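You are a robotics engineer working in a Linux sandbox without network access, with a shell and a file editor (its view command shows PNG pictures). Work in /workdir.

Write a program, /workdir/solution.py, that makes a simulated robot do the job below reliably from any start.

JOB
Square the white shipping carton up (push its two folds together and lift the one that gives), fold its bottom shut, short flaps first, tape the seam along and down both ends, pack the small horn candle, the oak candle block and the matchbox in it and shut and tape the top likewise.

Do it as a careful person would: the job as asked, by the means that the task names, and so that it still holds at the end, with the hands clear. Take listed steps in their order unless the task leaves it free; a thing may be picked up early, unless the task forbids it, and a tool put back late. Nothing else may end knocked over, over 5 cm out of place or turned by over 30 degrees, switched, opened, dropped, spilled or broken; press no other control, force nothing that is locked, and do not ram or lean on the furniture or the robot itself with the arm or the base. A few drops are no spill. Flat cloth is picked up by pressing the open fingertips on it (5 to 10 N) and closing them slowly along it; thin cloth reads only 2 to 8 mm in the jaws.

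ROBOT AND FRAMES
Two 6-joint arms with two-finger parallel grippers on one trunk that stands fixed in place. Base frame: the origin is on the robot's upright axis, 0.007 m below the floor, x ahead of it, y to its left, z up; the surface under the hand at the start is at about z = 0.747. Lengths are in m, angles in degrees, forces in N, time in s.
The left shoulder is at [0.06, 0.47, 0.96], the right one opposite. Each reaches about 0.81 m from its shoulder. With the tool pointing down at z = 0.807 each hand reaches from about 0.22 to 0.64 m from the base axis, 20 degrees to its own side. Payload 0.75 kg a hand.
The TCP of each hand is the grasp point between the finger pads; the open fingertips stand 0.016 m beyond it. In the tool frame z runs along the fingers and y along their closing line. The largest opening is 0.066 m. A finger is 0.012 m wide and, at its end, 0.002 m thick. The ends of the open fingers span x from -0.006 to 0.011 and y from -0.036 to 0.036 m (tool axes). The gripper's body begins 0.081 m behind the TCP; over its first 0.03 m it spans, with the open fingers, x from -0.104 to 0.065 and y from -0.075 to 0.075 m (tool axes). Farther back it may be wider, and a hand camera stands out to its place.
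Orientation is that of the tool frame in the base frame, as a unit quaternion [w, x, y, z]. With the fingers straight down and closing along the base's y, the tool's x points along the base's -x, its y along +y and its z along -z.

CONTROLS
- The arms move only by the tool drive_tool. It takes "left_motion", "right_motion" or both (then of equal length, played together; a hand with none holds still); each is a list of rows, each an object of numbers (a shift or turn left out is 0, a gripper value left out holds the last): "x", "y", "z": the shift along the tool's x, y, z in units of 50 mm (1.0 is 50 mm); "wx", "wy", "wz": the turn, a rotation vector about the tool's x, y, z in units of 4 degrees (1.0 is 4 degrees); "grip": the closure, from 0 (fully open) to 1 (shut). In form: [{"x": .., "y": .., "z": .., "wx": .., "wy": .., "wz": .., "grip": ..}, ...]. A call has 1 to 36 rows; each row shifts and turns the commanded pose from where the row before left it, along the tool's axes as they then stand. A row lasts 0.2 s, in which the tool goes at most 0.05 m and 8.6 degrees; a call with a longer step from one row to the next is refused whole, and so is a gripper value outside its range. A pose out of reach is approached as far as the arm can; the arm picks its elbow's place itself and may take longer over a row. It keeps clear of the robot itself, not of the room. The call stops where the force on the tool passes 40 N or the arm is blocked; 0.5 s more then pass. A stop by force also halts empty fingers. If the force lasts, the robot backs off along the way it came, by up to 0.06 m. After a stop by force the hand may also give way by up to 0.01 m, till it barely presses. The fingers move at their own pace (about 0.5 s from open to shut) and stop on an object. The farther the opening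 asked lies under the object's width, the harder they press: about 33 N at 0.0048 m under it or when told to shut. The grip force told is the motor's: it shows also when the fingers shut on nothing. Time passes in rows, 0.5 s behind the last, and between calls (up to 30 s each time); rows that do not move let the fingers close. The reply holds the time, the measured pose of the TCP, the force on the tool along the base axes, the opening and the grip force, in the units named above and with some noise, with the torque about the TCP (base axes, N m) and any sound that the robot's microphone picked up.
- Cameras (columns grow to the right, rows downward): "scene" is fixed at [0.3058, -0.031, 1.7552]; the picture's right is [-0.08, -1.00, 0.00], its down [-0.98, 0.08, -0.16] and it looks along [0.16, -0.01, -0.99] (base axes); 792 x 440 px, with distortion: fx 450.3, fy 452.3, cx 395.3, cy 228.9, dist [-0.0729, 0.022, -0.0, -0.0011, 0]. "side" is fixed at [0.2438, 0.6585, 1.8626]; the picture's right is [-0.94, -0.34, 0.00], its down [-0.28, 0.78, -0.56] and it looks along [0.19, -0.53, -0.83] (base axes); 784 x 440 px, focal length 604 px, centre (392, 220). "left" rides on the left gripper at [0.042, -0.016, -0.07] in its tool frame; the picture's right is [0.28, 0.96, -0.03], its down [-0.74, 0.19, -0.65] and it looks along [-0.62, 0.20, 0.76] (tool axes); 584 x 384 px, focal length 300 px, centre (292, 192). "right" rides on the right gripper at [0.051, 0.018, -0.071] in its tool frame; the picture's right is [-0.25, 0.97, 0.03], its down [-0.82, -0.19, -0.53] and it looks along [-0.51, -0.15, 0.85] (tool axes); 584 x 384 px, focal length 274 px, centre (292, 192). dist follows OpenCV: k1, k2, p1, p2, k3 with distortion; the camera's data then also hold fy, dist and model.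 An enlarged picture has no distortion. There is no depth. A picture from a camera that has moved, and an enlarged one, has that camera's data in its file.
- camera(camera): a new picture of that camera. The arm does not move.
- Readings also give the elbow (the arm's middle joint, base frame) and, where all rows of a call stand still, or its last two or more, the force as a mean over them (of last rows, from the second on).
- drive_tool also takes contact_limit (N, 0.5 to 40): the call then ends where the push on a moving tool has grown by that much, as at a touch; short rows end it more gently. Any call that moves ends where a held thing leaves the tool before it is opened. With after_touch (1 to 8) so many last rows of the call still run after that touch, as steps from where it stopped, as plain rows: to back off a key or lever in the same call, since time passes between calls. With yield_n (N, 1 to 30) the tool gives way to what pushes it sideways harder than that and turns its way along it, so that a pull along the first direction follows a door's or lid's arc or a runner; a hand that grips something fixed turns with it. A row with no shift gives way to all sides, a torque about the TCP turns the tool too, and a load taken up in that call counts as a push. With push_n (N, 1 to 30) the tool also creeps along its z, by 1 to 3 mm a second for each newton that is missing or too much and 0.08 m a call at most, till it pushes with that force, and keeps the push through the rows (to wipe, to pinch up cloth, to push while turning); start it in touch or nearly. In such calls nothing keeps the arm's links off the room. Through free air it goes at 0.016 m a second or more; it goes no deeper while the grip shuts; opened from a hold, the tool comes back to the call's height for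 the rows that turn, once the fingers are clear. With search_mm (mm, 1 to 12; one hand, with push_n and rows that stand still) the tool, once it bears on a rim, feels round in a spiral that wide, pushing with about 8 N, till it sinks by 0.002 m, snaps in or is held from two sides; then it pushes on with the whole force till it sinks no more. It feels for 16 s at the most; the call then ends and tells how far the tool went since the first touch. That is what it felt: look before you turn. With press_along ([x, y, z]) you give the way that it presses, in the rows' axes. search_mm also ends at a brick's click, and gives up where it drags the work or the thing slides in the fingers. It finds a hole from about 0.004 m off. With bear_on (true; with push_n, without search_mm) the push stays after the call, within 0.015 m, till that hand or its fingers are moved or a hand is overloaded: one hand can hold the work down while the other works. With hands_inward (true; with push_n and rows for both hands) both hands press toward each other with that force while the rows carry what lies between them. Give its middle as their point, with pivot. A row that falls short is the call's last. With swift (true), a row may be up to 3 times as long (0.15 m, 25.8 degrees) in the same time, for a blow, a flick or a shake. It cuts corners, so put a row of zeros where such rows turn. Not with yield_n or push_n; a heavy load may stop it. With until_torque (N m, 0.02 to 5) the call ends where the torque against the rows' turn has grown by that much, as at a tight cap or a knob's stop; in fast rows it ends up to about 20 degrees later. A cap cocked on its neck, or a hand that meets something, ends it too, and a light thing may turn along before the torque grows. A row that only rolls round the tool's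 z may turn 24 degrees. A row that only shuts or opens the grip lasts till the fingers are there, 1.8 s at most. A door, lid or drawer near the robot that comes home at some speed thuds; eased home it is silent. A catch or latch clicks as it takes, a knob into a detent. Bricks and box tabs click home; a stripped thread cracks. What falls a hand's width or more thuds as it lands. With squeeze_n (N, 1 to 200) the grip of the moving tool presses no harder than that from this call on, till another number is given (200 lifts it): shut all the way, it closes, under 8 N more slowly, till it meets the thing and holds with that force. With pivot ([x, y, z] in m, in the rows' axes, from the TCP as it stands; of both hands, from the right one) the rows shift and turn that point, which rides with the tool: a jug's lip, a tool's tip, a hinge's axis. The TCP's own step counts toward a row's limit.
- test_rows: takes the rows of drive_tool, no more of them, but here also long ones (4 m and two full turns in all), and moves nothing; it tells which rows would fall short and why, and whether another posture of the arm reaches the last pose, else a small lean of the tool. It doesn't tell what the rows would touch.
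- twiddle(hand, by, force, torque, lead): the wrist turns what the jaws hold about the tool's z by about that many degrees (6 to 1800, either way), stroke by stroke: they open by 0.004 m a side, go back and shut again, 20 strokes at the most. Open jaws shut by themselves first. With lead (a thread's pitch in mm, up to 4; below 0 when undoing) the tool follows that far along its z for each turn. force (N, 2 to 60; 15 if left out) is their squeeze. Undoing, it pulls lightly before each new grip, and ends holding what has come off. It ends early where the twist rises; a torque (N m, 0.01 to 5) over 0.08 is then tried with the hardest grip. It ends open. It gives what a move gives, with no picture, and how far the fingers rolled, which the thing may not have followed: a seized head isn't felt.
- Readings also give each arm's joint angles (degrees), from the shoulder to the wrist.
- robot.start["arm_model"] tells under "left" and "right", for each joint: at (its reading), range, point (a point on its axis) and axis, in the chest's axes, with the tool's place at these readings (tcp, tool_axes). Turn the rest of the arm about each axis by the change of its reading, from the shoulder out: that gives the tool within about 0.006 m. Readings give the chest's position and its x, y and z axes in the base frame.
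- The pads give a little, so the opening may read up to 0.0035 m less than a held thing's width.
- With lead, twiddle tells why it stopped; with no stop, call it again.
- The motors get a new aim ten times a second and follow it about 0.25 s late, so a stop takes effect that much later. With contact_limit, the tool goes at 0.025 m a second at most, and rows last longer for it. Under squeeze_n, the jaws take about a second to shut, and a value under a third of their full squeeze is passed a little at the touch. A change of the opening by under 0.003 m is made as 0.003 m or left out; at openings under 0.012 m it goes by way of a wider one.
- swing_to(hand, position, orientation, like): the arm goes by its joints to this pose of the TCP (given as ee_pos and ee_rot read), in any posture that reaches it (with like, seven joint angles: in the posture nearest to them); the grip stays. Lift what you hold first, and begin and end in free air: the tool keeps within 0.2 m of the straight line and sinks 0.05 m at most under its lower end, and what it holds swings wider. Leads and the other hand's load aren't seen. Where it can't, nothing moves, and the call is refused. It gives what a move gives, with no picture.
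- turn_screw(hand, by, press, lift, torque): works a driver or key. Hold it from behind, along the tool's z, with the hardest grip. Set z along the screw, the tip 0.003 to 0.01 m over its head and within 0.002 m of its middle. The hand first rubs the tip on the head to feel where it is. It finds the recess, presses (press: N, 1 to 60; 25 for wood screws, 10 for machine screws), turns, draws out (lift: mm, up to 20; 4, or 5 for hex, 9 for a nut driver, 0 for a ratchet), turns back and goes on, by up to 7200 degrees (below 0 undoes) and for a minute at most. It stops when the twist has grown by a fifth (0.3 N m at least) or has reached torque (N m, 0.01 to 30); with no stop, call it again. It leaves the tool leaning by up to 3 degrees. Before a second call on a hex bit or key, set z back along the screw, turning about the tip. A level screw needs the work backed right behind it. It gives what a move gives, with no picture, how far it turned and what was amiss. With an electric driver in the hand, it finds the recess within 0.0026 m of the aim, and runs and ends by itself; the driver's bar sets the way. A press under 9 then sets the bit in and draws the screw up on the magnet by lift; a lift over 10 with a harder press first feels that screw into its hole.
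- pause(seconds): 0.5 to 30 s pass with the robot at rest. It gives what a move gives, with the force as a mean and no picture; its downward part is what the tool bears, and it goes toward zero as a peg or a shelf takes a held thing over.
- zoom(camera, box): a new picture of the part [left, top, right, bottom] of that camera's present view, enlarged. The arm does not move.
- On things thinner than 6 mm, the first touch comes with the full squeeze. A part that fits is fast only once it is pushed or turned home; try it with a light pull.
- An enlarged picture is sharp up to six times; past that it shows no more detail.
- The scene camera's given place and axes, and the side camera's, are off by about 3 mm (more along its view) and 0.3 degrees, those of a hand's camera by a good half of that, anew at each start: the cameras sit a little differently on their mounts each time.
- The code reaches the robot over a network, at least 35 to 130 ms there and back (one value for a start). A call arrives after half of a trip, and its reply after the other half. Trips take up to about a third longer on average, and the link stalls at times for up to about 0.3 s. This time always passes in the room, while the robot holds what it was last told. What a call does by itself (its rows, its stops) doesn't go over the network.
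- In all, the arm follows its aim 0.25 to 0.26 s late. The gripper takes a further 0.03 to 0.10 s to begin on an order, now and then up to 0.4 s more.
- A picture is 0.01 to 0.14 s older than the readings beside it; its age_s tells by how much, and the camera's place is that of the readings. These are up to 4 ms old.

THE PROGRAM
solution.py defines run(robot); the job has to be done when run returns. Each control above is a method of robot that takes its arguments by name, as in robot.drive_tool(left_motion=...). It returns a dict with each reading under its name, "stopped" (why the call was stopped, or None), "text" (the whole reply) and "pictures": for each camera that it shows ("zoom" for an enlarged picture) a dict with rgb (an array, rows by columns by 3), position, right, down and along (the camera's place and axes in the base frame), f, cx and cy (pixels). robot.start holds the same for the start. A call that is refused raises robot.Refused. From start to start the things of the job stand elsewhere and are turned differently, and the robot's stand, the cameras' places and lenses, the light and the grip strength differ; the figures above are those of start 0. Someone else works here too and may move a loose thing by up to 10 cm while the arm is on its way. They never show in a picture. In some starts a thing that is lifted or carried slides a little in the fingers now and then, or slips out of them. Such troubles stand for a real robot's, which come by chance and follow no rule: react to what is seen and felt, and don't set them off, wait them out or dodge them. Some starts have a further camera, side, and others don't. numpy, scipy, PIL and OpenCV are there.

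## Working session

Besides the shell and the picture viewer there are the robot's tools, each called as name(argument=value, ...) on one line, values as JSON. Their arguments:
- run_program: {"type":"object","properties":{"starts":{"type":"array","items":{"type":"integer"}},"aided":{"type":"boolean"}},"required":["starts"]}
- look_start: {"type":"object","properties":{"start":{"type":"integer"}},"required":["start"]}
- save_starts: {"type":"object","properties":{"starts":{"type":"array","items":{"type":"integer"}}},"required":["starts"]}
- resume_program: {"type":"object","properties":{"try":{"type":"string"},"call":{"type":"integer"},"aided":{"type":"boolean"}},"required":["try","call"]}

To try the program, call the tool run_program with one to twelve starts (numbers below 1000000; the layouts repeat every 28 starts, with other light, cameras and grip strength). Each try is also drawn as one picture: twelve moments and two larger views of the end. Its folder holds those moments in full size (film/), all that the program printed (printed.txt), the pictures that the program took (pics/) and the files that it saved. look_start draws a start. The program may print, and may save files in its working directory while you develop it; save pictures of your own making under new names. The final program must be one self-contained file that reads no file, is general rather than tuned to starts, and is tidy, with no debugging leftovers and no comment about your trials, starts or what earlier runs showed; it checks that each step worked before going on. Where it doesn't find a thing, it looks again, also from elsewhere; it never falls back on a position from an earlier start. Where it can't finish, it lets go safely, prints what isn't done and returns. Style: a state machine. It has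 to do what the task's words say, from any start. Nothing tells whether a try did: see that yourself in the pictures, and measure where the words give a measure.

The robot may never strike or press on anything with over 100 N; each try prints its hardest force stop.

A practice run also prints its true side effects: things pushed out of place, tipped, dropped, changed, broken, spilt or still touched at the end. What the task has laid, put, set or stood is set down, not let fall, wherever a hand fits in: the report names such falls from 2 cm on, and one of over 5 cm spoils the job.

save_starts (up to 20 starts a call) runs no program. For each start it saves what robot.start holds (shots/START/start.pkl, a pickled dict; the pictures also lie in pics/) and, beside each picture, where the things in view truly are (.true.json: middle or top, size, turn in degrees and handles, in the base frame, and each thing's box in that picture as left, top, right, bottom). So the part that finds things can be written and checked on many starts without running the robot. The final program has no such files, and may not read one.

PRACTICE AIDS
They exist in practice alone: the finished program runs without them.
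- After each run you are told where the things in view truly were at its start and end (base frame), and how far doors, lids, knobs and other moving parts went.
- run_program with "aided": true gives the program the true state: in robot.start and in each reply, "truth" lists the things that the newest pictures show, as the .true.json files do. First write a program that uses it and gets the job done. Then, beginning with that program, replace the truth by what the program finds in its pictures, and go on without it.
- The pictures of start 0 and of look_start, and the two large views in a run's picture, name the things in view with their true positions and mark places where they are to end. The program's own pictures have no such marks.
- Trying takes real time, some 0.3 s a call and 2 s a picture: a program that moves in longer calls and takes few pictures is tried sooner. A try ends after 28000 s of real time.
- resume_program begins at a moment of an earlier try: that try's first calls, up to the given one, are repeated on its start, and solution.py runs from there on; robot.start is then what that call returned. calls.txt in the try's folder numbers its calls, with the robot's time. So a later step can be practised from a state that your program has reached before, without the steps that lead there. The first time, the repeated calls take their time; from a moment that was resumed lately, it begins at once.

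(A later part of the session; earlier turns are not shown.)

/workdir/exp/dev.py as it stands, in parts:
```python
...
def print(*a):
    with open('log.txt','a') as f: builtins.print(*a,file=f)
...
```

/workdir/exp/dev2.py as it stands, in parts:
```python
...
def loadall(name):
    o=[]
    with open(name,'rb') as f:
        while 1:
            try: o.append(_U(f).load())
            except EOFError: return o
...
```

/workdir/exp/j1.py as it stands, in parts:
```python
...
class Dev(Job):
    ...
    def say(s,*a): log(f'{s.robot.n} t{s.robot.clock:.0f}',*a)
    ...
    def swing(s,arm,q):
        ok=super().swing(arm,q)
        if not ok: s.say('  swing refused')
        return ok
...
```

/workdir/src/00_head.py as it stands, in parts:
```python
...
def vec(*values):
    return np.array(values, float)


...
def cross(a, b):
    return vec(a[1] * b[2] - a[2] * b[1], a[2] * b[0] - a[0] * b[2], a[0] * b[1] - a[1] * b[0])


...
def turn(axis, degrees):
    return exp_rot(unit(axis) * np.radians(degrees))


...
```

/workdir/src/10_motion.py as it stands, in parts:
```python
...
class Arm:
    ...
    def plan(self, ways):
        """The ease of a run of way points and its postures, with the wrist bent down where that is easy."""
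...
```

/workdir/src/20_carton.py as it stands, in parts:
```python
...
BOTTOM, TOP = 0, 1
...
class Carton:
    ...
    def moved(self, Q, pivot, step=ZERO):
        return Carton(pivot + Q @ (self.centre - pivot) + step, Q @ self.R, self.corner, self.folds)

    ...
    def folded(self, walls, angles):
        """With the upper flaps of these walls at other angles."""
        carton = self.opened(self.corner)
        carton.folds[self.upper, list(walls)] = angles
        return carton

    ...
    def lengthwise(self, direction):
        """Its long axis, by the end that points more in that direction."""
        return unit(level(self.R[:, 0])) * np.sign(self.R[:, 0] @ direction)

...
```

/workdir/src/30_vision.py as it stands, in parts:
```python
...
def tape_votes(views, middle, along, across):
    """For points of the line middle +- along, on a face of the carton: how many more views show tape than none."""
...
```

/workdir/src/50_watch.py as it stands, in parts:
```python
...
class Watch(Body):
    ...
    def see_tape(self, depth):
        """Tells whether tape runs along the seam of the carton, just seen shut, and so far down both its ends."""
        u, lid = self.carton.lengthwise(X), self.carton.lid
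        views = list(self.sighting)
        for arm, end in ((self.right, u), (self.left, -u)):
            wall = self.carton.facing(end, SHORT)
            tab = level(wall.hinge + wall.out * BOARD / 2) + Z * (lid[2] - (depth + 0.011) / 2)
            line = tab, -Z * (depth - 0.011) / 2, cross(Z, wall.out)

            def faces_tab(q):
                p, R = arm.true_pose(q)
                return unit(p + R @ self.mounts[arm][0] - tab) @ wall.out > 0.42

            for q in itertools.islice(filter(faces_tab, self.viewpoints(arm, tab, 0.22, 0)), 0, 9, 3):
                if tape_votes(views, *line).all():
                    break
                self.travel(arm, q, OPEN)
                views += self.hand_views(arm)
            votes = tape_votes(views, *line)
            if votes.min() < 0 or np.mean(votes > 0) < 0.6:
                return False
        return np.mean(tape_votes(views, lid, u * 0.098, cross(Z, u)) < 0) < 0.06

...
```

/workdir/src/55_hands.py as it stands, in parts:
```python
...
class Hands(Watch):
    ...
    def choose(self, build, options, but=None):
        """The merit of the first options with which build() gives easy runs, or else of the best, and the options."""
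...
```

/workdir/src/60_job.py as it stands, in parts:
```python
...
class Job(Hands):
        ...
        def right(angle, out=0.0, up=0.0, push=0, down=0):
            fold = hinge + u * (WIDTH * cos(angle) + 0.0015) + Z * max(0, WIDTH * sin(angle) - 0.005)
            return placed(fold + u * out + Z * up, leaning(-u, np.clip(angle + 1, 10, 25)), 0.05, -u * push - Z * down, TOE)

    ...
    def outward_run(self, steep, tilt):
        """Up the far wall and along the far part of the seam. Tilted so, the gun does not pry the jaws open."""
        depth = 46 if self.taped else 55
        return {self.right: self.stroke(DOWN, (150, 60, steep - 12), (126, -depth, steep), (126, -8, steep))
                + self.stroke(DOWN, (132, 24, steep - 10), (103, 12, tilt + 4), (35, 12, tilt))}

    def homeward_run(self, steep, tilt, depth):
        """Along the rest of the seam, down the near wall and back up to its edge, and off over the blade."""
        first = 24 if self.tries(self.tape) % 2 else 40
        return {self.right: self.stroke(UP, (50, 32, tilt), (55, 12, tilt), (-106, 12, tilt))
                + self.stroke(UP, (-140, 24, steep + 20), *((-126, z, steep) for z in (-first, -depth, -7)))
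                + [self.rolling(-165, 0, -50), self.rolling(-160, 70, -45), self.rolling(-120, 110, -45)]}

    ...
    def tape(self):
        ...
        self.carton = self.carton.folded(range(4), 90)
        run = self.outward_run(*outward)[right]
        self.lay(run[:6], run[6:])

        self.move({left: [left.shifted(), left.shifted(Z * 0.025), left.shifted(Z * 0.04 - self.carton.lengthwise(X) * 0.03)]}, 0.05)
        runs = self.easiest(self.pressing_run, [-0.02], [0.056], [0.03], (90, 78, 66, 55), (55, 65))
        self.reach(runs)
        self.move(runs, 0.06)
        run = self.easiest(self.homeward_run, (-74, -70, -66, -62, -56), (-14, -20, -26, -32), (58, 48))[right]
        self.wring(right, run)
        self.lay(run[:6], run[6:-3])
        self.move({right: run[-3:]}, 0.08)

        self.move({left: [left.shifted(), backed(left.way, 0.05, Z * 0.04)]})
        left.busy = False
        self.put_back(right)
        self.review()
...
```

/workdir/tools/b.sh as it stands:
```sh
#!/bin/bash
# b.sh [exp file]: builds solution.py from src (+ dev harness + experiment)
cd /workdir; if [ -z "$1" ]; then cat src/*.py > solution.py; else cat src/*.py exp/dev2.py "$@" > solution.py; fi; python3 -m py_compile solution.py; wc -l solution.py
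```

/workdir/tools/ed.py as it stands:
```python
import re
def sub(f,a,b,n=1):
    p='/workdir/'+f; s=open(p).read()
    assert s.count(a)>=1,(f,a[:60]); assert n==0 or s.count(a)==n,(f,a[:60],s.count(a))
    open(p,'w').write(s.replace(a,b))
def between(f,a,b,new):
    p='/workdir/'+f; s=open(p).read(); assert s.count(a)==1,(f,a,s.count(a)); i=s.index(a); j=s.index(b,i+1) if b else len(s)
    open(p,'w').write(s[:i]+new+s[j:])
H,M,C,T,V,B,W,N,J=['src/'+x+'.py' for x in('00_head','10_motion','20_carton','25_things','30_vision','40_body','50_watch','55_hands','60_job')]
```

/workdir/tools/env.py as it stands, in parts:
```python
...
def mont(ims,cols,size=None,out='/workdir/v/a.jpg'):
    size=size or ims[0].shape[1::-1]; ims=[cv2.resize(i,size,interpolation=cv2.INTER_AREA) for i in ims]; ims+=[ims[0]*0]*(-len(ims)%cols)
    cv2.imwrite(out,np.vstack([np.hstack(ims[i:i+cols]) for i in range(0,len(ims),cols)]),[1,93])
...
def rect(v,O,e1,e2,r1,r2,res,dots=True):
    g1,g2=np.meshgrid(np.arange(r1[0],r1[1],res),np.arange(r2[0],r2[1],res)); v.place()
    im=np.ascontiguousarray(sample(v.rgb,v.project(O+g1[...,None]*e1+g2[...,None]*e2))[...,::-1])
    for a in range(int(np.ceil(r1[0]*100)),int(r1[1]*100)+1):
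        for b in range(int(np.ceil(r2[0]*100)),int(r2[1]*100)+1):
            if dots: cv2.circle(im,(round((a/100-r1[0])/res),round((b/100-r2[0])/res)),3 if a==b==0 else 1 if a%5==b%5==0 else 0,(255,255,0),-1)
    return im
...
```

View /workdir/v/a.jpg

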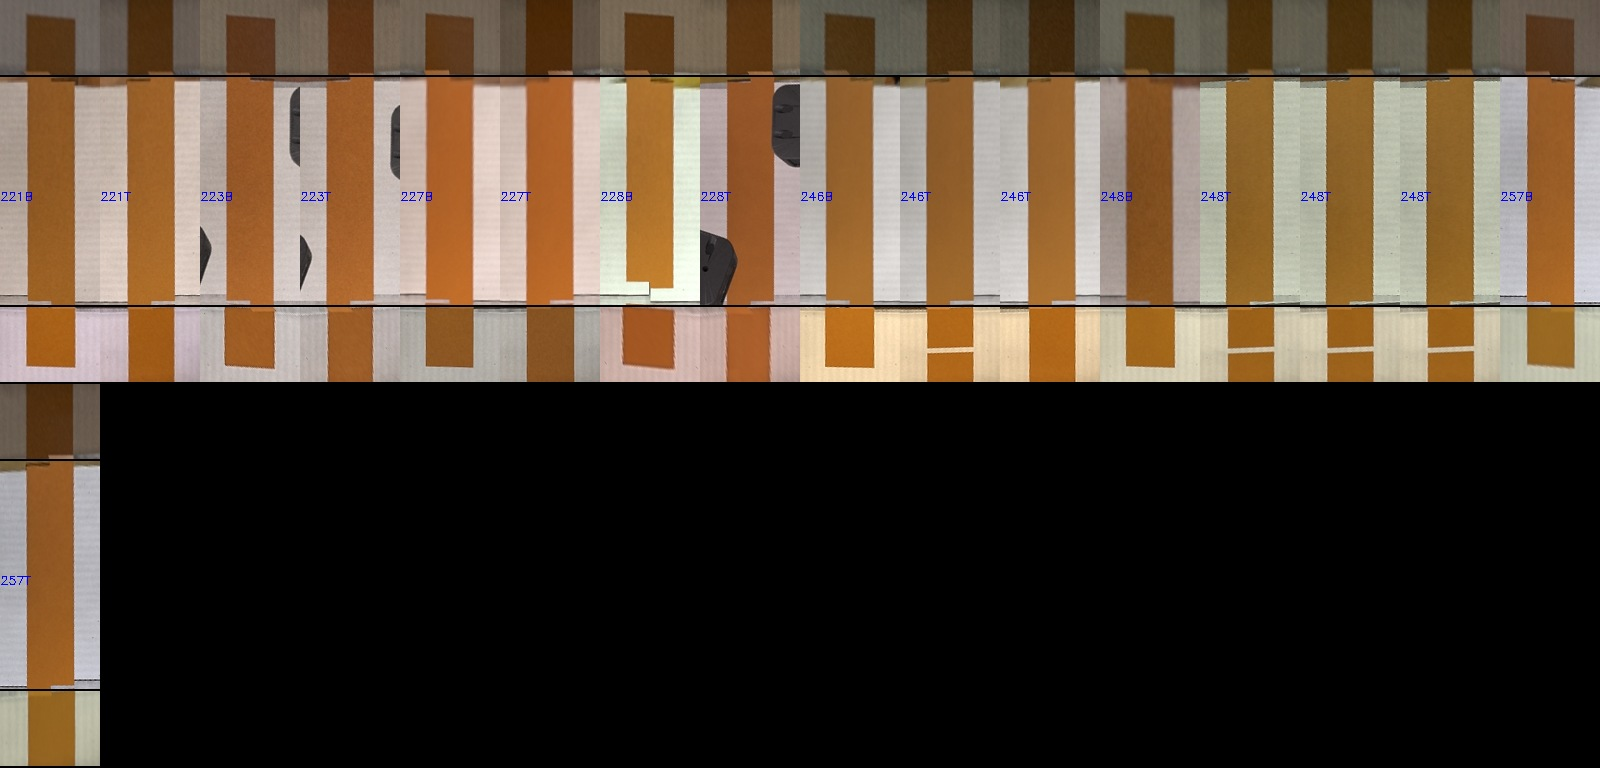

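```bash
cd /workdir; cat tools/tapes.py; python3 tools/tapelog.py 071_start228; cat > /tmp/a.py <<'E'
exec(open('/workdir/tools/env.py').read())
views,C=loadall('/workdir/runs/071_start228/tapes.pkl')[0]
u=C.lengthwise(X)
print(tape_votes(views,C.lid,u*.105,cross(Z,u)))
mont([rect(v,C.lid,cross(u,Z),-u,(-.06,.06),(.03,.15),.0005,False) for v in views],len(views))
E
python3 /tmp/a.py
```

```text
exec(open('/workdir/tools/env.py').read())
ims=[]
for r in sorted(sum((glob.glob(f'/workdir/runs/{a}*') for a in sys.argv[1:]),[])):
    if not os.path.exists(r+'/tapes.pkl'): continue
    for vs,c in loadall(r+'/tapes.pkl'):
        u=c.lengthwise(X); a=cross(Z,u); P=[]
        for O,e2,r2,n in ((c.lid+u*.114,Z,(-.075,0),u),(c.lid,-u,(-.114,.114),Z),(c.lid-u*.114,-Z,(0,.075),-u)):
            mid=O+e2*np.mean(r2); v=max(vs,key=lambda v:unit(v.place()-mid)@n*(v.shows(np.array([[O+e2*r2[0]*.9,mid,O+e2*r2[1]*.9]])).mean()**2+.01))
            P+=[rect(v,O,-a,e2,(-.05,.05),r2,.001,False),np.zeros((2,100,3),np.uint8)]
        im=np.vstack(P); cv2.putText(im,r.split('start')[1]+'BT'[c.upper],(0,200),0,.4,(255,0,0)); ims.append(im)
mont(ims,min(len(ims),16))
071_start228 371 23 88:142,-7/48°r 94:39,22/-0°rrr 13:-105,20/-20°rrrr 19:-140,-7/-74°Srr 21:-117,111/-45°S
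071_start228 737 23 52:140,-8/49°r 60:38,22/-0°rrr 79:-105,22/-20°rrrr 87:-139,-7/-66°rSrw23.9 89:-116,111/-45°Sw22.8
[-2. -2.  2.  2.  2.  3.  3.  3.  4.  4.  4.  4.  3.  3.  3.  3.  3.  3.  3.  4.  4.]
```

View /workdir/v/a.jpg

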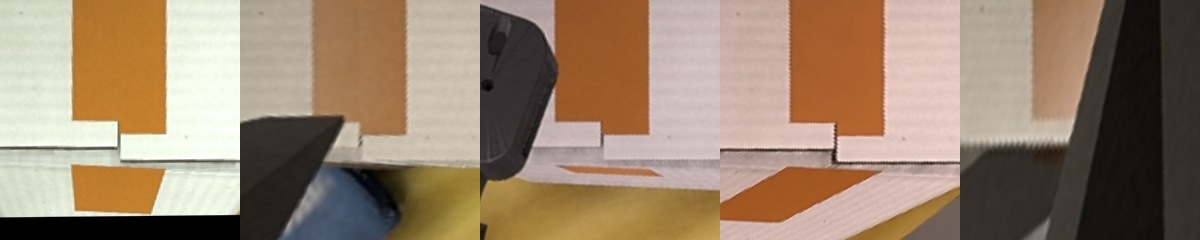

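```bash
cd /workdir && cat > /tmp/a.py <<'E'
exec(open('/workdir/tools/env.py').read())
for run in sorted(glob.glob('/workdir/runs/071_*')+glob.glob('/workdir/runs/066_*')):
    if not os.path.exists(run+'/guns.pkl'): continue
    G=loadall(run+'/guns.pkl')
    job,n=loadall(glob.glob(run+'/state_*_tape_*')[0])[0]
    for views,g0,g,(p,R),t,off,C in [x for x in G if x[-1].upper==TOP][:1]:
        job.right.grip=g; o=[]
        for dx,dy,dyaw in ((0,0,0),(.012,0,0),(.012,-.01,0),(0,0,-5)):
            job.carton=C.folded(range(4),90).moved(turn(Z,dyaw),C.centre,vec(dx,dy,0))
            mo,oo=job.choose(job.outward_run,[(48, 44, 40, 35, 28), (0, -6, 6, 12)])
            elbow=np.degrees(min(q[2] for q in job.right.plan(job.outward_run(*oo)[job.right])[1]))
            o.append(f"{oo[0]} e{elbow:.0f} "+','.join(str(job.choose(job.homeward_run,[range(-76,-54,2), (-14, -20, -26, -32), [d]])[1][0]) for d in(58,53,48)))
        print(run[-7:],' | '.join(o))
E
python3 /tmp/a.py
```

```text
tart213 48 e53 -62,-64,-66 | 48 e46 -62,-64,-66 | 48 e46 -62,-64,-66 | 48 e66 -62,-64,-66
tart219 48 e63 -66,-68,-68 | 48 e58 -66,-68,-68 | 48 e58 -66,-68,-68 | 48 e74 -66,-68,-68
tart222 48 e61 -62,-62,-64 | 48 e56 -62,-62,-64 | 48 e56 -62,-62,-64 | 48 e73 -62,-62,-64
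tart226 35 e71 -64,-66,-68 | 44 e60 -64,-66,-68 | 35 e67 -64,-66,-66 | 28 e84 -64,-66,-68
tart221 48 e59 -64,-66,-68 | 48 e54 -64,-66,-68 | 48 e54 -64,-66,-68 | 48 e72 -64,-66,-68
tart223 48 e61 -64,-66,-66 | 48 e55 -64,-66,-66 | 48 e56 -64,-66,-66 | 48 e73 -64,-66,-66
tart227 48 e57 -66,-68,-68 | 48 e51 -66,-68,-68 | 48 e51 -66,-68,-68 | 48 e70 -66,-66,-66
tart228 48 e58 -64,-64,-66 | 48 e52 -64,-64,-66 | 48 e52 -64,-64,-66 | 48 e71 -64,-64,-64
tart246 48 e62 -64,-64,-66 | 48 e56 -64,-64,-66 | 48 e57 -64,-64,-66 | 48 e74 -64,-64,-66
tart248 48 e61 -68,-68,-70 | 48 e55 -68,-68,-70 | 48 e56 -68,-68,-70 | 48 e73 -68,-68,-68
tart257 48 e61 -64,-66,-68 | 48 e56 -64,-66,-68 | 48 e56 -64,-66,-68 | 48 e73 -64,-66,-68
```

```bash
cd /workdir && cat > /tmp/e.py <<'E'
exec(open('/workdir/tools/ed.py').read())
sub(J,"def homeward_run(self, steep, tilt, depth):","def homeward_run(self, steep, tilt):")
sub(J,"(-106, 12, tilt))","(-110, 12, tilt))")
sub(J,"for z in (-first, -depth, -7)","for z in (-first, -57, -7)")
sub(J,"(-74, -70, -66, -62, -56), (-14, -20, -26, -32), (58, 48))","range(-74, -54, 2), (-14, -20, -26, -32))")
sub(W,"return np.mean(tape_votes(views, lid, u * 0.098, cross(Z, u)) < 0) < 0.06","return tape_votes(views, lid, u * 0.099, cross(Z, u)).min() >= 0")
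E
python3 /tmp/e.py; cat > /tmp/a.py <<'E'
exec(open('/workdir/tools/env.py').read())
n=0
for r in sorted(glob.glob('/workdir/runs/06[256]*')+glob.glob('/workdir/runs/071*')):
    if not os.path.exists(r+'/tapes.pkl'): continue
    for vs,c in loadall(r+'/tapes.pkl'):
        u=c.lengthwise(X); v=tape_votes(vs,c.lid,u*.099,cross(Z,u)); n+=1
        if v.min()<1: print(r[-12:],'BT'[c.upper],v.astype(int))
print(n)
E
python3 /tmp/a.py
cat > exp/sw.py <<'E'
a=job.right; q0=a.read.copy(); job.say(np.degrees(q0).round())
for g in ([-1,-8,130,50,7,4],[2,-9,123,38,14,28],[2,-9,123,38,25,28],None,[-1,-8,130,50,7,4]):
    q=np.radians(g) if g else q0*vec(1,1,1,1,-1,1)
    ok=job.swing(a,q); job.say(g,ok,np.degrees(a.read).round())
    if ok and g: job.say('back',job.swing(a,q0),np.degrees(a.read).round())
E
echo x_sw > exp/aid.txt; tools/b.sh exp/j1.py
```

```text
062_start178 B [-1 -1 -1 -1 -1 -1 -1 -1 -1 -1 -1 -1 -2 -2 -4 -4 -4 -4 -4 -4 -5]
062_start180 T [-2 -2 -2 -2 -3 -3 -3 -3 -3 -3 -3  4  4  4  4  4  4  4  4  5  5]
065_start215 B [ 3  3  3  3  3  3  3  3  4  4  5  5  5  5  5  5  5  4 -4 -4  4]
066_start218 B [-2 -2 -2 -2 -2 -2 -2 -2 -2 -2 -4 -4 -4 -4 -2  4  4  4  4  4  4]
066_start218 B [-5 -5 -5 -5 -5 -5 -5 -5 -5 -5 -5 -5 -5 -5 -1  5  4  4  4  4  5]
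066_start218 B [-5 -5 -5 -5 -5 -5 -5 -5 -5 -5 -5 -5 -5 -5 -1  5  4  4  4  4  5]
066_start218 B [-5 -5 -5 -5 -5 -5 -5 -5 -5 -5 -5 -5 -5  5  5  5  4  4  4  4  5]
066_start218 B [-5 -5 -5 -5 -5 -5 -5 -5 -5 -5 -5 -5 -3  5  5  4  4  4  4  4  5]
066_start218 B [-5 -5 -5 -5 -5 -5 -5 -5 -5 -5 -5 -5 -5  5  5  5  4  4  4  4  5]
066_start219 T [-5 -5 -5 -5 -5 -5 -5 -5 -5 -5 -5 -5 -5 -5 -3  5  5  5  4  4  4]
066_start222 B [-2  2  2  3  3  3  4  4  4  4  4  4  4  4  4  4  4  4  5  5  5]
071_start228 B [-2  2  2  2  3  3  3  3  4  4  4  4  3  3  3  3  3  3  3  4  4]
68
2574 solution.py
```

resume_program(try="071_start228", call=328)

```text
start 228: the program ran to its end; ended at 590 s after 9 calls; force stops 0; side effects: order gun is still touched; picture: runs/072_start228/film.png
truly, at the start (base frame, m): white shipping carton middle [0.362, -0.171, 0.747], turned -96.0 degrees; small horn candle middle [0.371, 0.019, 0.759], turned 79.0 degrees; white shipping carton inside top [0.318, -0.166, 0.823], turned -96.0 degrees; oak candle block middle [0.515, 0.002, 0.763], turned 52.0 degrees; matchbox middle [0.603, -0.111, 0.755], turned -165.0 degrees; white shipping carton back wall middle [0.347, -0.32, 0.756], turned to 178.0 degrees (shut 90.0, open 0.0); white shipping carton back bottom flap middle [0.258, -0.311, 0.756], turned to 0.0 degrees (shut 90.0, open 0.0); white shipping carton back top flap middle [0.435, -0.329, 0.756], turned to 0.0 degrees (shut 90.0, open 0.0); folded blue t-shirt middle [0.428, 0.202, 0.776], turned -92.0 degrees; white shipping carton front bottom flap middle [0.274, -0.162, 0.747], turned to 0.0 degrees (shut 90.0, open 0.0); white shipping carton front top flap middle [0.451, -0.18, 0.747], turned to 0.0 degrees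 (shut 90.0, open 0.0); white shipping carton left wall middle [0.366, -0.136, 0.753], turned to 2.0 degrees (shut 90.0, open 0.0); folded blue t-shirt middle [0.438, 0.205, 0.755], turned -94.0 degrees; white shipping carton left bottom flap middle [0.281, -0.127, 0.753], turned to 0.0 degrees (shut 90.0, open 0.0); white shipping carton left top flap middle [0.45, -0.145, 0.753], turned to 0.0 degrees (shut 90.0, open 0.0); red tape gun middle [0.424, -0.555, 0.774], turned -23.0 degrees
truly, at the end (base frame, m): white shipping carton middle [0.356, -0.139, 0.871], turned -40.0 degrees; small horn candle middle [0.462, 0.577, 0.759], turned 87.0 degrees; white shipping carton inside top [0.406, -0.081, 0.916], turned -40.0 degrees; oak candle block middle [0.499, 0.686, 0.763], turned 2.0 degrees; matchbox middle [0.604, 0.476, 0.755], turned -179.0 degrees; red tape gun middle [0.536, -0.458, 0.995], turned -30.0 degrees; white shipping carton left bottom flap middle [0.351, -0.037, 0.918], turned to 90.4 degrees (shut 90.0, open 0.0); white shipping carton front bottom flap middle [0.376, -0.116, 0.945], turned to 53.2 degrees (shut 90.0, open 0.0); white shipping carton back bottom flap middle [0.441, -0.05, 0.945], turned to 53.2 degrees (shut 90.0, open 0.0); white shipping carton left wall middle [0.323, -0.01, 0.871], turned to 87.4 degrees (shut 90.0, open 0.0); white shipping carton back wall middle [0.461, -0.027, 0.871], turned to 92.6 degrees (shut 90.0, open 0.0); white shipping carton right bottom flap middle [0.465, -0.13, 0.918], turned to 90.3 degrees (shut 90.0, open 0.0); white shipping carton left top flap middle [0.323, -0.01, 0.786], turned to -0.5 degrees (shut 90.0, open 0.0); white shipping carton front top flap middle [0.356, -0.139,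 0.783], turned to 0.9 degrees (shut 90.0, open 0.0); white shipping carton back top flap middle [0.46, -0.027, 0.783], turned to 1.0 degrees (shut 90.0, open 0.0); folded blue t-shirt middle [0.428, 0.202, 0.776], turned -92.0 degrees
truly, parts that move: white shipping carton back wall turns from 90 (shut) to 0 (open) degrees: 178 at the start, 45 to 178 on the way, 92.6 at the end; white shipping carton back bottom flap turns from 90 (shut) to 0 (open) degrees: 0 at the start, -6.9 to 90.3 on the way, 53.2 at the end; white shipping carton back top flap turns from 90 (shut) to 0 (open) degrees: 0 at the start, 0 to 4.4 on the way, 1 at the end; white shipping carton front bottom flap turns from 90 (shut) to 0 (open) degrees: 0 at the start, -2.9 to 90.3 on the way, 53.2 at the end; white shipping carton front top flap turns from 90 (shut) to 0 (open) degrees: 0 at the start, 0 to 2.2 on the way, 0.9 at the end; white shipping carton left wall turns from 90 (shut) to 0 (open) degrees: 2 at the start, 2 to 135 on the way, 87.4 at the end; white shipping carton left bottom flap turns from 90 (shut) to 0 (open) degrees: 0 at the start, -3.5 to 148.8 on the way, 90.4 at the end; white shipping carton left top flap turns from 90 (shut) to 0 (open) degrees: 0 at the start, -0.5 to 0 on the way, -0.5 at the end
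```

```bash
cd /workdir && cat runs/072_start228/log.txt
```

```text
3 t586 [ -6.  -5. 143.  77.  -7. -46.]
  REFUSED swing_to it found no way there; nothing moved [-1.0, -8.0, 0.0, 130.0, 50.0, 7.0, 4.0]
3 t586   swing refused
3 t586 [-1, -8, 130, 50, 7, 4] False [ -6.  -5. 143.  77.  -7. -46.]
  REFUSED swing_to it found no way there; nothing moved [2.0, -9.0, 0.0, 123.0, 38.0, 14.0, 28.0]
3 t586   swing refused
3 t586 [2, -9, 123, 38, 14, 28] False [ -6.  -5. 143.  77.  -7. -46.]
  REFUSED swing_to it found no way there; nothing moved [2.0, -9.0, 0.0, 123.0, 38.0, 25.0, 28.0]
3 t586   swing refused
3 t586 [2, -9, 123, 38, 25, 28] False [ -6.  -5. 143.  77.  -7. -46.]
4 t588 None True [ -6.  -5. 143.  74.   7. -44.]
5 t590 [-1, -8, 130, 50, 7, 4] True [ -1.  -8. 130.  48.   7.   6.]
  REFUSED swing_to it found no way there; nothing moved [-6.0, -5.0, 0.0, 143.0, 77.0, -7.0, -46.0]
5 t590   swing refused
5 t590 back False [ -1.  -8. 130.  48.   7.   6.]
```

```bash
cd /workdir && cat exp/aid.txt && wc -l src/*.py && df -h /workdir | tail -1 && ls runs | tail -20 && cat tools/b.sh
```

```text
x_sw
   116 src/00_head.py
   218 src/10_motion.py
   172 src/20_carton.py
   159 src/25_things.py
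   414 src/30_vision.py
   252 src/40_body.py
   210 src/50_watch.py
   180 src/55_hands.py
   672 src/60_job.py
  2393 total
/dev/vda        252G   22G   60G  27% /
065_start217
066_start213
066_start218
066_start219
066_start220
066_start222
066_start226
066_start229
067_start220
068_start220
069_start229
070_start220
071_start221
071_start223
071_start227
071_start228
071_start246
071_start248
071_start257
072_start228
#!/bin/bash
# b.sh [exp file]: builds solution.py from src (+ dev harness + experiment)
cd /workdir; if [ -z "$1" ]; then cat src/*.py > solution.py; else cat src/*.py exp/dev2.py "$@" > solution.py; fi; python3 -m py_compile solution.py; wc -l solution.py
```

```bash
cd /workdir && cat src/40_body.py
```

```text
# ---------------------------------------------------------------- moving

PLATFORM = Box(vec(-0.33, 0, 0.33), np.eye(3), vec(0.5, 1, 0.5))
CLUTTER = 0.075   # nothing that lies on the table is higher
OUTSIDE = -0.56   # the right arm does not swing out beyond its shoulder
BACK = 0.67       # tall things stand at the back of the table


def blend(a, b, t):
    """The way point at the fraction t from a to b; b's point `at` goes straight."""
    R = a.R @ exp_rot(log_rot(a.R.T @ b.R) * t)
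    point = (a.p + a.R @ b.at) * (1 - t) + (b.p + b.R @ b.at) * t
    return placed(point, R, b.opening, a.force * (1 - t) + b.force * t, b.at)


def part(runs, first, last=None):
    return {arm: run[first:last] for arm, run in runs.items()}


def closure(opening):
    return float(np.clip(1 - opening / OPEN, 0, 1))


class Body:
    """Turns way points into rows and plays them."""

    def __init__(self, robot):
        self.robot = robot
        self.left, self.right = self.arms = Arm('left'), Arm('right')
        self.table = 0.742
        self.carton, self.heard = None, ''
        self.take(robot.start if 'left_ee_pos' in robot.start else robot.pause(seconds=0.5))
        for arm in self.arms:
            arm.stand()

    def other(self, arm):
        return self.right if arm is self.left else self.left

    def take(self, reply):
        if 'left_ee_pos' in reply:
            for arm in self.arms:
                arm.take(reply)
        return reply

    def wait(self, seconds):
        self.take(self.robot.pause(seconds=seconds))

    def swing(self, arm, q):
        """Goes to a posture close by, by the joints; tells whether the robot did so."""
        p, R = arm.aim(q, ZERO, TIP)
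        x, y, z, w = Rotation.from_matrix(R).as_quat()
        try:
            self.take(self.robot.swing_to(
                hand=arm.name, position=p.tolist(), orientation=[float(v) for v in (w, x, y, z)],
                like=np.insert(np.degrees(q), 2, 0).tolist()))
        except self.robot.Refused:
            return False
        arm.command = p, R
        return True

    def anchor(self, arm):
        """Gives the arm a commanded pose that is known exactly."""
        arm.stand()
        if not self.swing(arm, arm.q):
            arm.command = arm.read_pose

    def move(self, ways, speed=0.14, spin=30, rest=0, **options):
        """Takes the arms in `ways` through their way points, in step with each other."""
        ways = {arm: w if isinstance(w, list) else [w] for arm, w in ways.items()}
        steps = {arm: [(arm.q, arm.way)] for arm in ways}
        for i in range(max(map(len, ways.values()))):
            legs = {arm: (steps[arm][-1][1], w[min(i, len(w) - 1)]) for arm, w in ways.items()}
            seconds = max(max(norm(b.p - a.p) / speed, norm(b.p - a.p + (b.R - a.R) @ b.at) / speed,
                              angle_between(a.R, b.R) / spin, norm(b.force - a.force) / 20)
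                          for a, b in legs.values())
            count = max(1, int(np.ceil(seconds / 0.2 - 0.05)))
            for arm, (a, b) in legs.items():
                for k in range(count):
                    way = blend(a, b, (k + 1) / count)
                    q = arm.solve(way, steps[arm][-1][0])
                    if q is None or abs(q[4]) > 0.3 and np.abs(q - steps[arm][-1][0]).max() > 1.6:
                        raise Trouble('the %s hand cannot reach %s' % (arm.name, np.round(way.p, 3)))
                    steps[arm].append((q, way))
        self.play({arm: s[1:] + s[-1:] * rest for arm, s in steps.items()}, **options)
        for arm in ways:
            arm.q = arm.solve(arm.way, arm.read)

    def sweep(self, arm, path, opening):
        """Takes the arm through a list of postures."""
        steps, last = [], arm.q
        pace = 1 if arm.grip is None else 0.6
        for a, b in zip([arm.q] + path, path):
            count = int(np.degrees(np.abs(b - a).max()) * 2) + 1
            for k in range(1, count + 1):
                q = a + (b - a) * k / count
                (p, R), (p0, R0) = arm.true_pose(q), arm.true_pose(last)
                if k == count or max(norm(p - p0) / 0.03, angle_between(R, R0) / 6.3, max(abs(q - last)) / 0.16) > pace:
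                    steps.append((q, Way(p, R, opening)))
                    last = q
        self.follow(arm, steps)

    def wring(self, arm, run):
        """Turns the wrist over into the posture for a run, while the point `at` goes straight to where that begins."""
        path, at = arm.plan(run)[1], run[0].at
        if not path:
            raise Trouble('the work is out of reach')
        steps, q = [], arm.q
        for t in np.linspace(0, 1, 8 + int(np.abs(path[0] - arm.q).max() / 0.15))[1:]:
            target = blend(arm.way, run[0], min(1, 3 * t))
            q = np.r_[q[:3], (arm.q + (path[0] - arm.q) * t)[3:]]
            for _ in range(4):
                p, R = arm.true_pose(q)
                point, (joints, axes) = p + R @ at, arm.chain(q)[2:]
                q[:3] += np.linalg.solve(np.cross(axes[:3], point - joints[:3]).T, target.p + target.R @ at - point)
            steps.append((q, Way(*arm.true_pose(q), at=at)))
            if angle_between(R, target.R) > 75:
                raise Trouble('the wrist cannot be turned over in place')
        self.follow(arm, steps)

    def follow(self, arm, steps):
        """Plays steps in free air, and swings by the joints over those with a straight wrist."""
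        def straight(i):
            return abs(steps[i][0][4]) < 0.1 and i < len(steps) - 1

        for skipped, group in itertools.groupby(range(len(steps)), straight):
            group = list(group)
            if not skipped:
                first = group[0] and next((i for i in group[:5] if self.swing(arm, steps[i][0])), group[0])
                self.play({arm: steps[first:group[-1] + 1]})
        if np.abs(arm.read - arm.q).max() > 0.6:
            self.anchor(arm)
            raise Trouble('the %s arm took another posture' % arm.name)

    def play(self, steps, **options):
        """Plays (posture, way point) steps."""
        rows = {arm: [] for arm in steps}
        for i in range(len(next(iter(steps.values())))):
            aims = {arm: arm.aim(s[i][0], s[i][1].force, s[i][1].at) for arm, s in steps.items()}
            parts = 1 + int(max(max(norm(p - arm.command[0]) / 0.049, angle_between(R, arm.command[1]) / 8.5)
                                for arm, (p, R) in aims.items()))
            for arm, (p, R) in aims.items():
                p0, R0 = arm.command
                spin = log_rot(R0.T @ R) / parts
                arm.command, arm.way = (p, R), steps[arm][i][1]
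                for k in range(parts):
                    shift = (R0 @ exp_rot(spin * k)).T @ (p - p0) / parts
                    values = np.r_[shift / 0.05, np.degrees(spin) / 4].tolist()
                    row = dict(zip(('x', 'y', 'z', 'wx', 'wy', 'wz'), values))
                    if arm.way.opening is not None:
                        row['grip'] = closure(arm.way.opening)
                    rows[arm].append(row)
        self.heard = ''
        for first in range(0, len(next(iter(rows.values()))), 36):
            motions = {arm.name + '_motion': r[first:first + 36] for arm, r in rows.items()}
            reply = self.take(self.robot.drive_tool(**motions, **options))
            self.heard += reply['text'].partition('heard:')[2].split('\n')[0]
            if reply['stopped'] or 'out of reach' in reply['text']:
                for arm in self.arms:
                    self.anchor(arm)
                raise Trouble(reply['stopped'] or 'a pose was out of reach')

    def settle(self, *arms, within=0.0015):
        """Takes out what the free arms still lie off their way points."""
        for _ in range(2):
            off = [arm for arm in arms if norm(arm.point(arm.way.at) - arm.way.p - arm.way.R @ arm.way.at) > within]
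            if not off:
                return
            for arm in off:
                arm.bias = np.clip(arm.bias + 0.8 * (arm.read - arm.q), -0.02, 0.02)
                arm.q = arm.read
            self.move({arm: arm.way for arm in off})

    def jaws(self, opening, *arms, **options):
        self.move({arm: arm.way._replace(opening=opening) for arm in arms}, rest=1, **options)

    def slack(self, arm, q):
        """The room that a posture has to spare toward each thing that a travelling arm keeps off."""
        other, balls = self.other(arm), arm.balls(q)
        return vec(box_gap(balls[7:], [PLATFORM]) - 0.015,
                   np.min(balls[:, 2] - balls[:, 3]) - self.table - CLUTTER,
                   np.min(balls[:, 1] - balls[:, 3]) - OUTSIDE,
                   BACK - np.max(balls[:, 0] + balls[:, 3]),
                   box_gap(balls, self.carton and self.carton.boxes) - 0.025,
                   ball_gap(balls, other.balls(other.q)) - 0.03,
                   ball_gap(balls[:10], balls[14:]) - 0.005)

    def route(self, arm, goal):
        """Postures by which the arm gets to the posture `goal` without touching anything."""
        ends = [(arm.balls(q), self.slack(arm, q)) for q in (arm.q, goal)]

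        def clear(q):
            balls = arm.balls(q)
            needed = np.min([slack + 0.12 * np.abs(balls - end).max() for end, slack in ends], axis=0)
            return np.all(self.slack(arm, q) > np.minimum(needed, 0) - 0.004)

        def length(*path):
            return sum(np.abs(arm.balls(a) - arm.balls(b)).max() + 0.05 * norm(a - b) for a, b in zip(path, path[1:]))

        def passable(*path):
            return all(clear(a + (b - a) * t) for a, b in zip(path, path[1:])
                       for t in np.linspace(0, 1, int(length(a, b) / 0.02) + 3)[1:-1])

        if passable(arm.q, goal):
            return [goal]
        dice = np.random.default_rng(0)
        trees, routes = ([[arm.q]], [[goal]]), []
        for attempt in range(600):
            a, b = (tree[dice.integers(len(tree))][-1] for tree in trees)
            near = a + (b - a) * np.clip(dice.uniform(-0.4, 1.4), 0, 1)
            p, R = arm.true_pose(near)
            spread = min(0.05 + attempt / 500, 0.15)
            via = arm.solve(Way(p + (dice.normal(size=3) * 0.7 + Z * 0.7 - R[:, 2] * 0.5) * spread,
                                exp_rot(dice.normal(size=3) * spread * 2.5) @ R), near)
            if via is None or not clear(via):
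                continue
            links = []
            for tree in trees:
                nearest = tree[:1] + sorted(tree[1:], key=lambda path: norm(path[-1] - via))[:3]
                link = next((path + [via] for path in nearest if passable(path[-1], via)), None)
                if link:
                    tree.append(link)
                    links.append(link)
            if len(links) == 2:
                routes.append(links[0] + links[1][-2::-1])
            if len(routes) > 5 - attempt / 15 and routes:
                return min(routes, key=lambda path: length(*path))[1:]
        raise Trouble('the %s arm finds no free way' % arm.name)

    def travel(self, arm, goal, opening=None):
        arm.bias = np.zeros(6)
        self.sweep(arm, self.route(arm, goal), opening)

    def retire(self, arm):
        self.travel(arm, arm.postures(Way(vec(0.4, -0.4 * arm.sign, 1.02), leaning(X, 15)))[0])

    def reach(self, runs):
        """Takes the arms through free air to where their runs begin, in postures that suit the whole runs."""
        paths = {arm: arm.plan(run)[1] for arm, run in runs.items()}
        if not all(paths.values()):
            raise Trouble('the work is out of reach')

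        def gap(arm):
            other = self.other(arm)
            return min(ball_gap(arm.balls(q), other.balls(other.q)) for q in paths[arm][:1 if other in runs else None])

        order = sorted(runs, key=gap, reverse=True)
        if gap(order[0]) < 0.06 and not self.other(order[0]).busy:
            self.retire(self.other(order[0]))
        for arm in order:
            self.travel(arm, paths[arm][0], runs[arm][0].opening)
```

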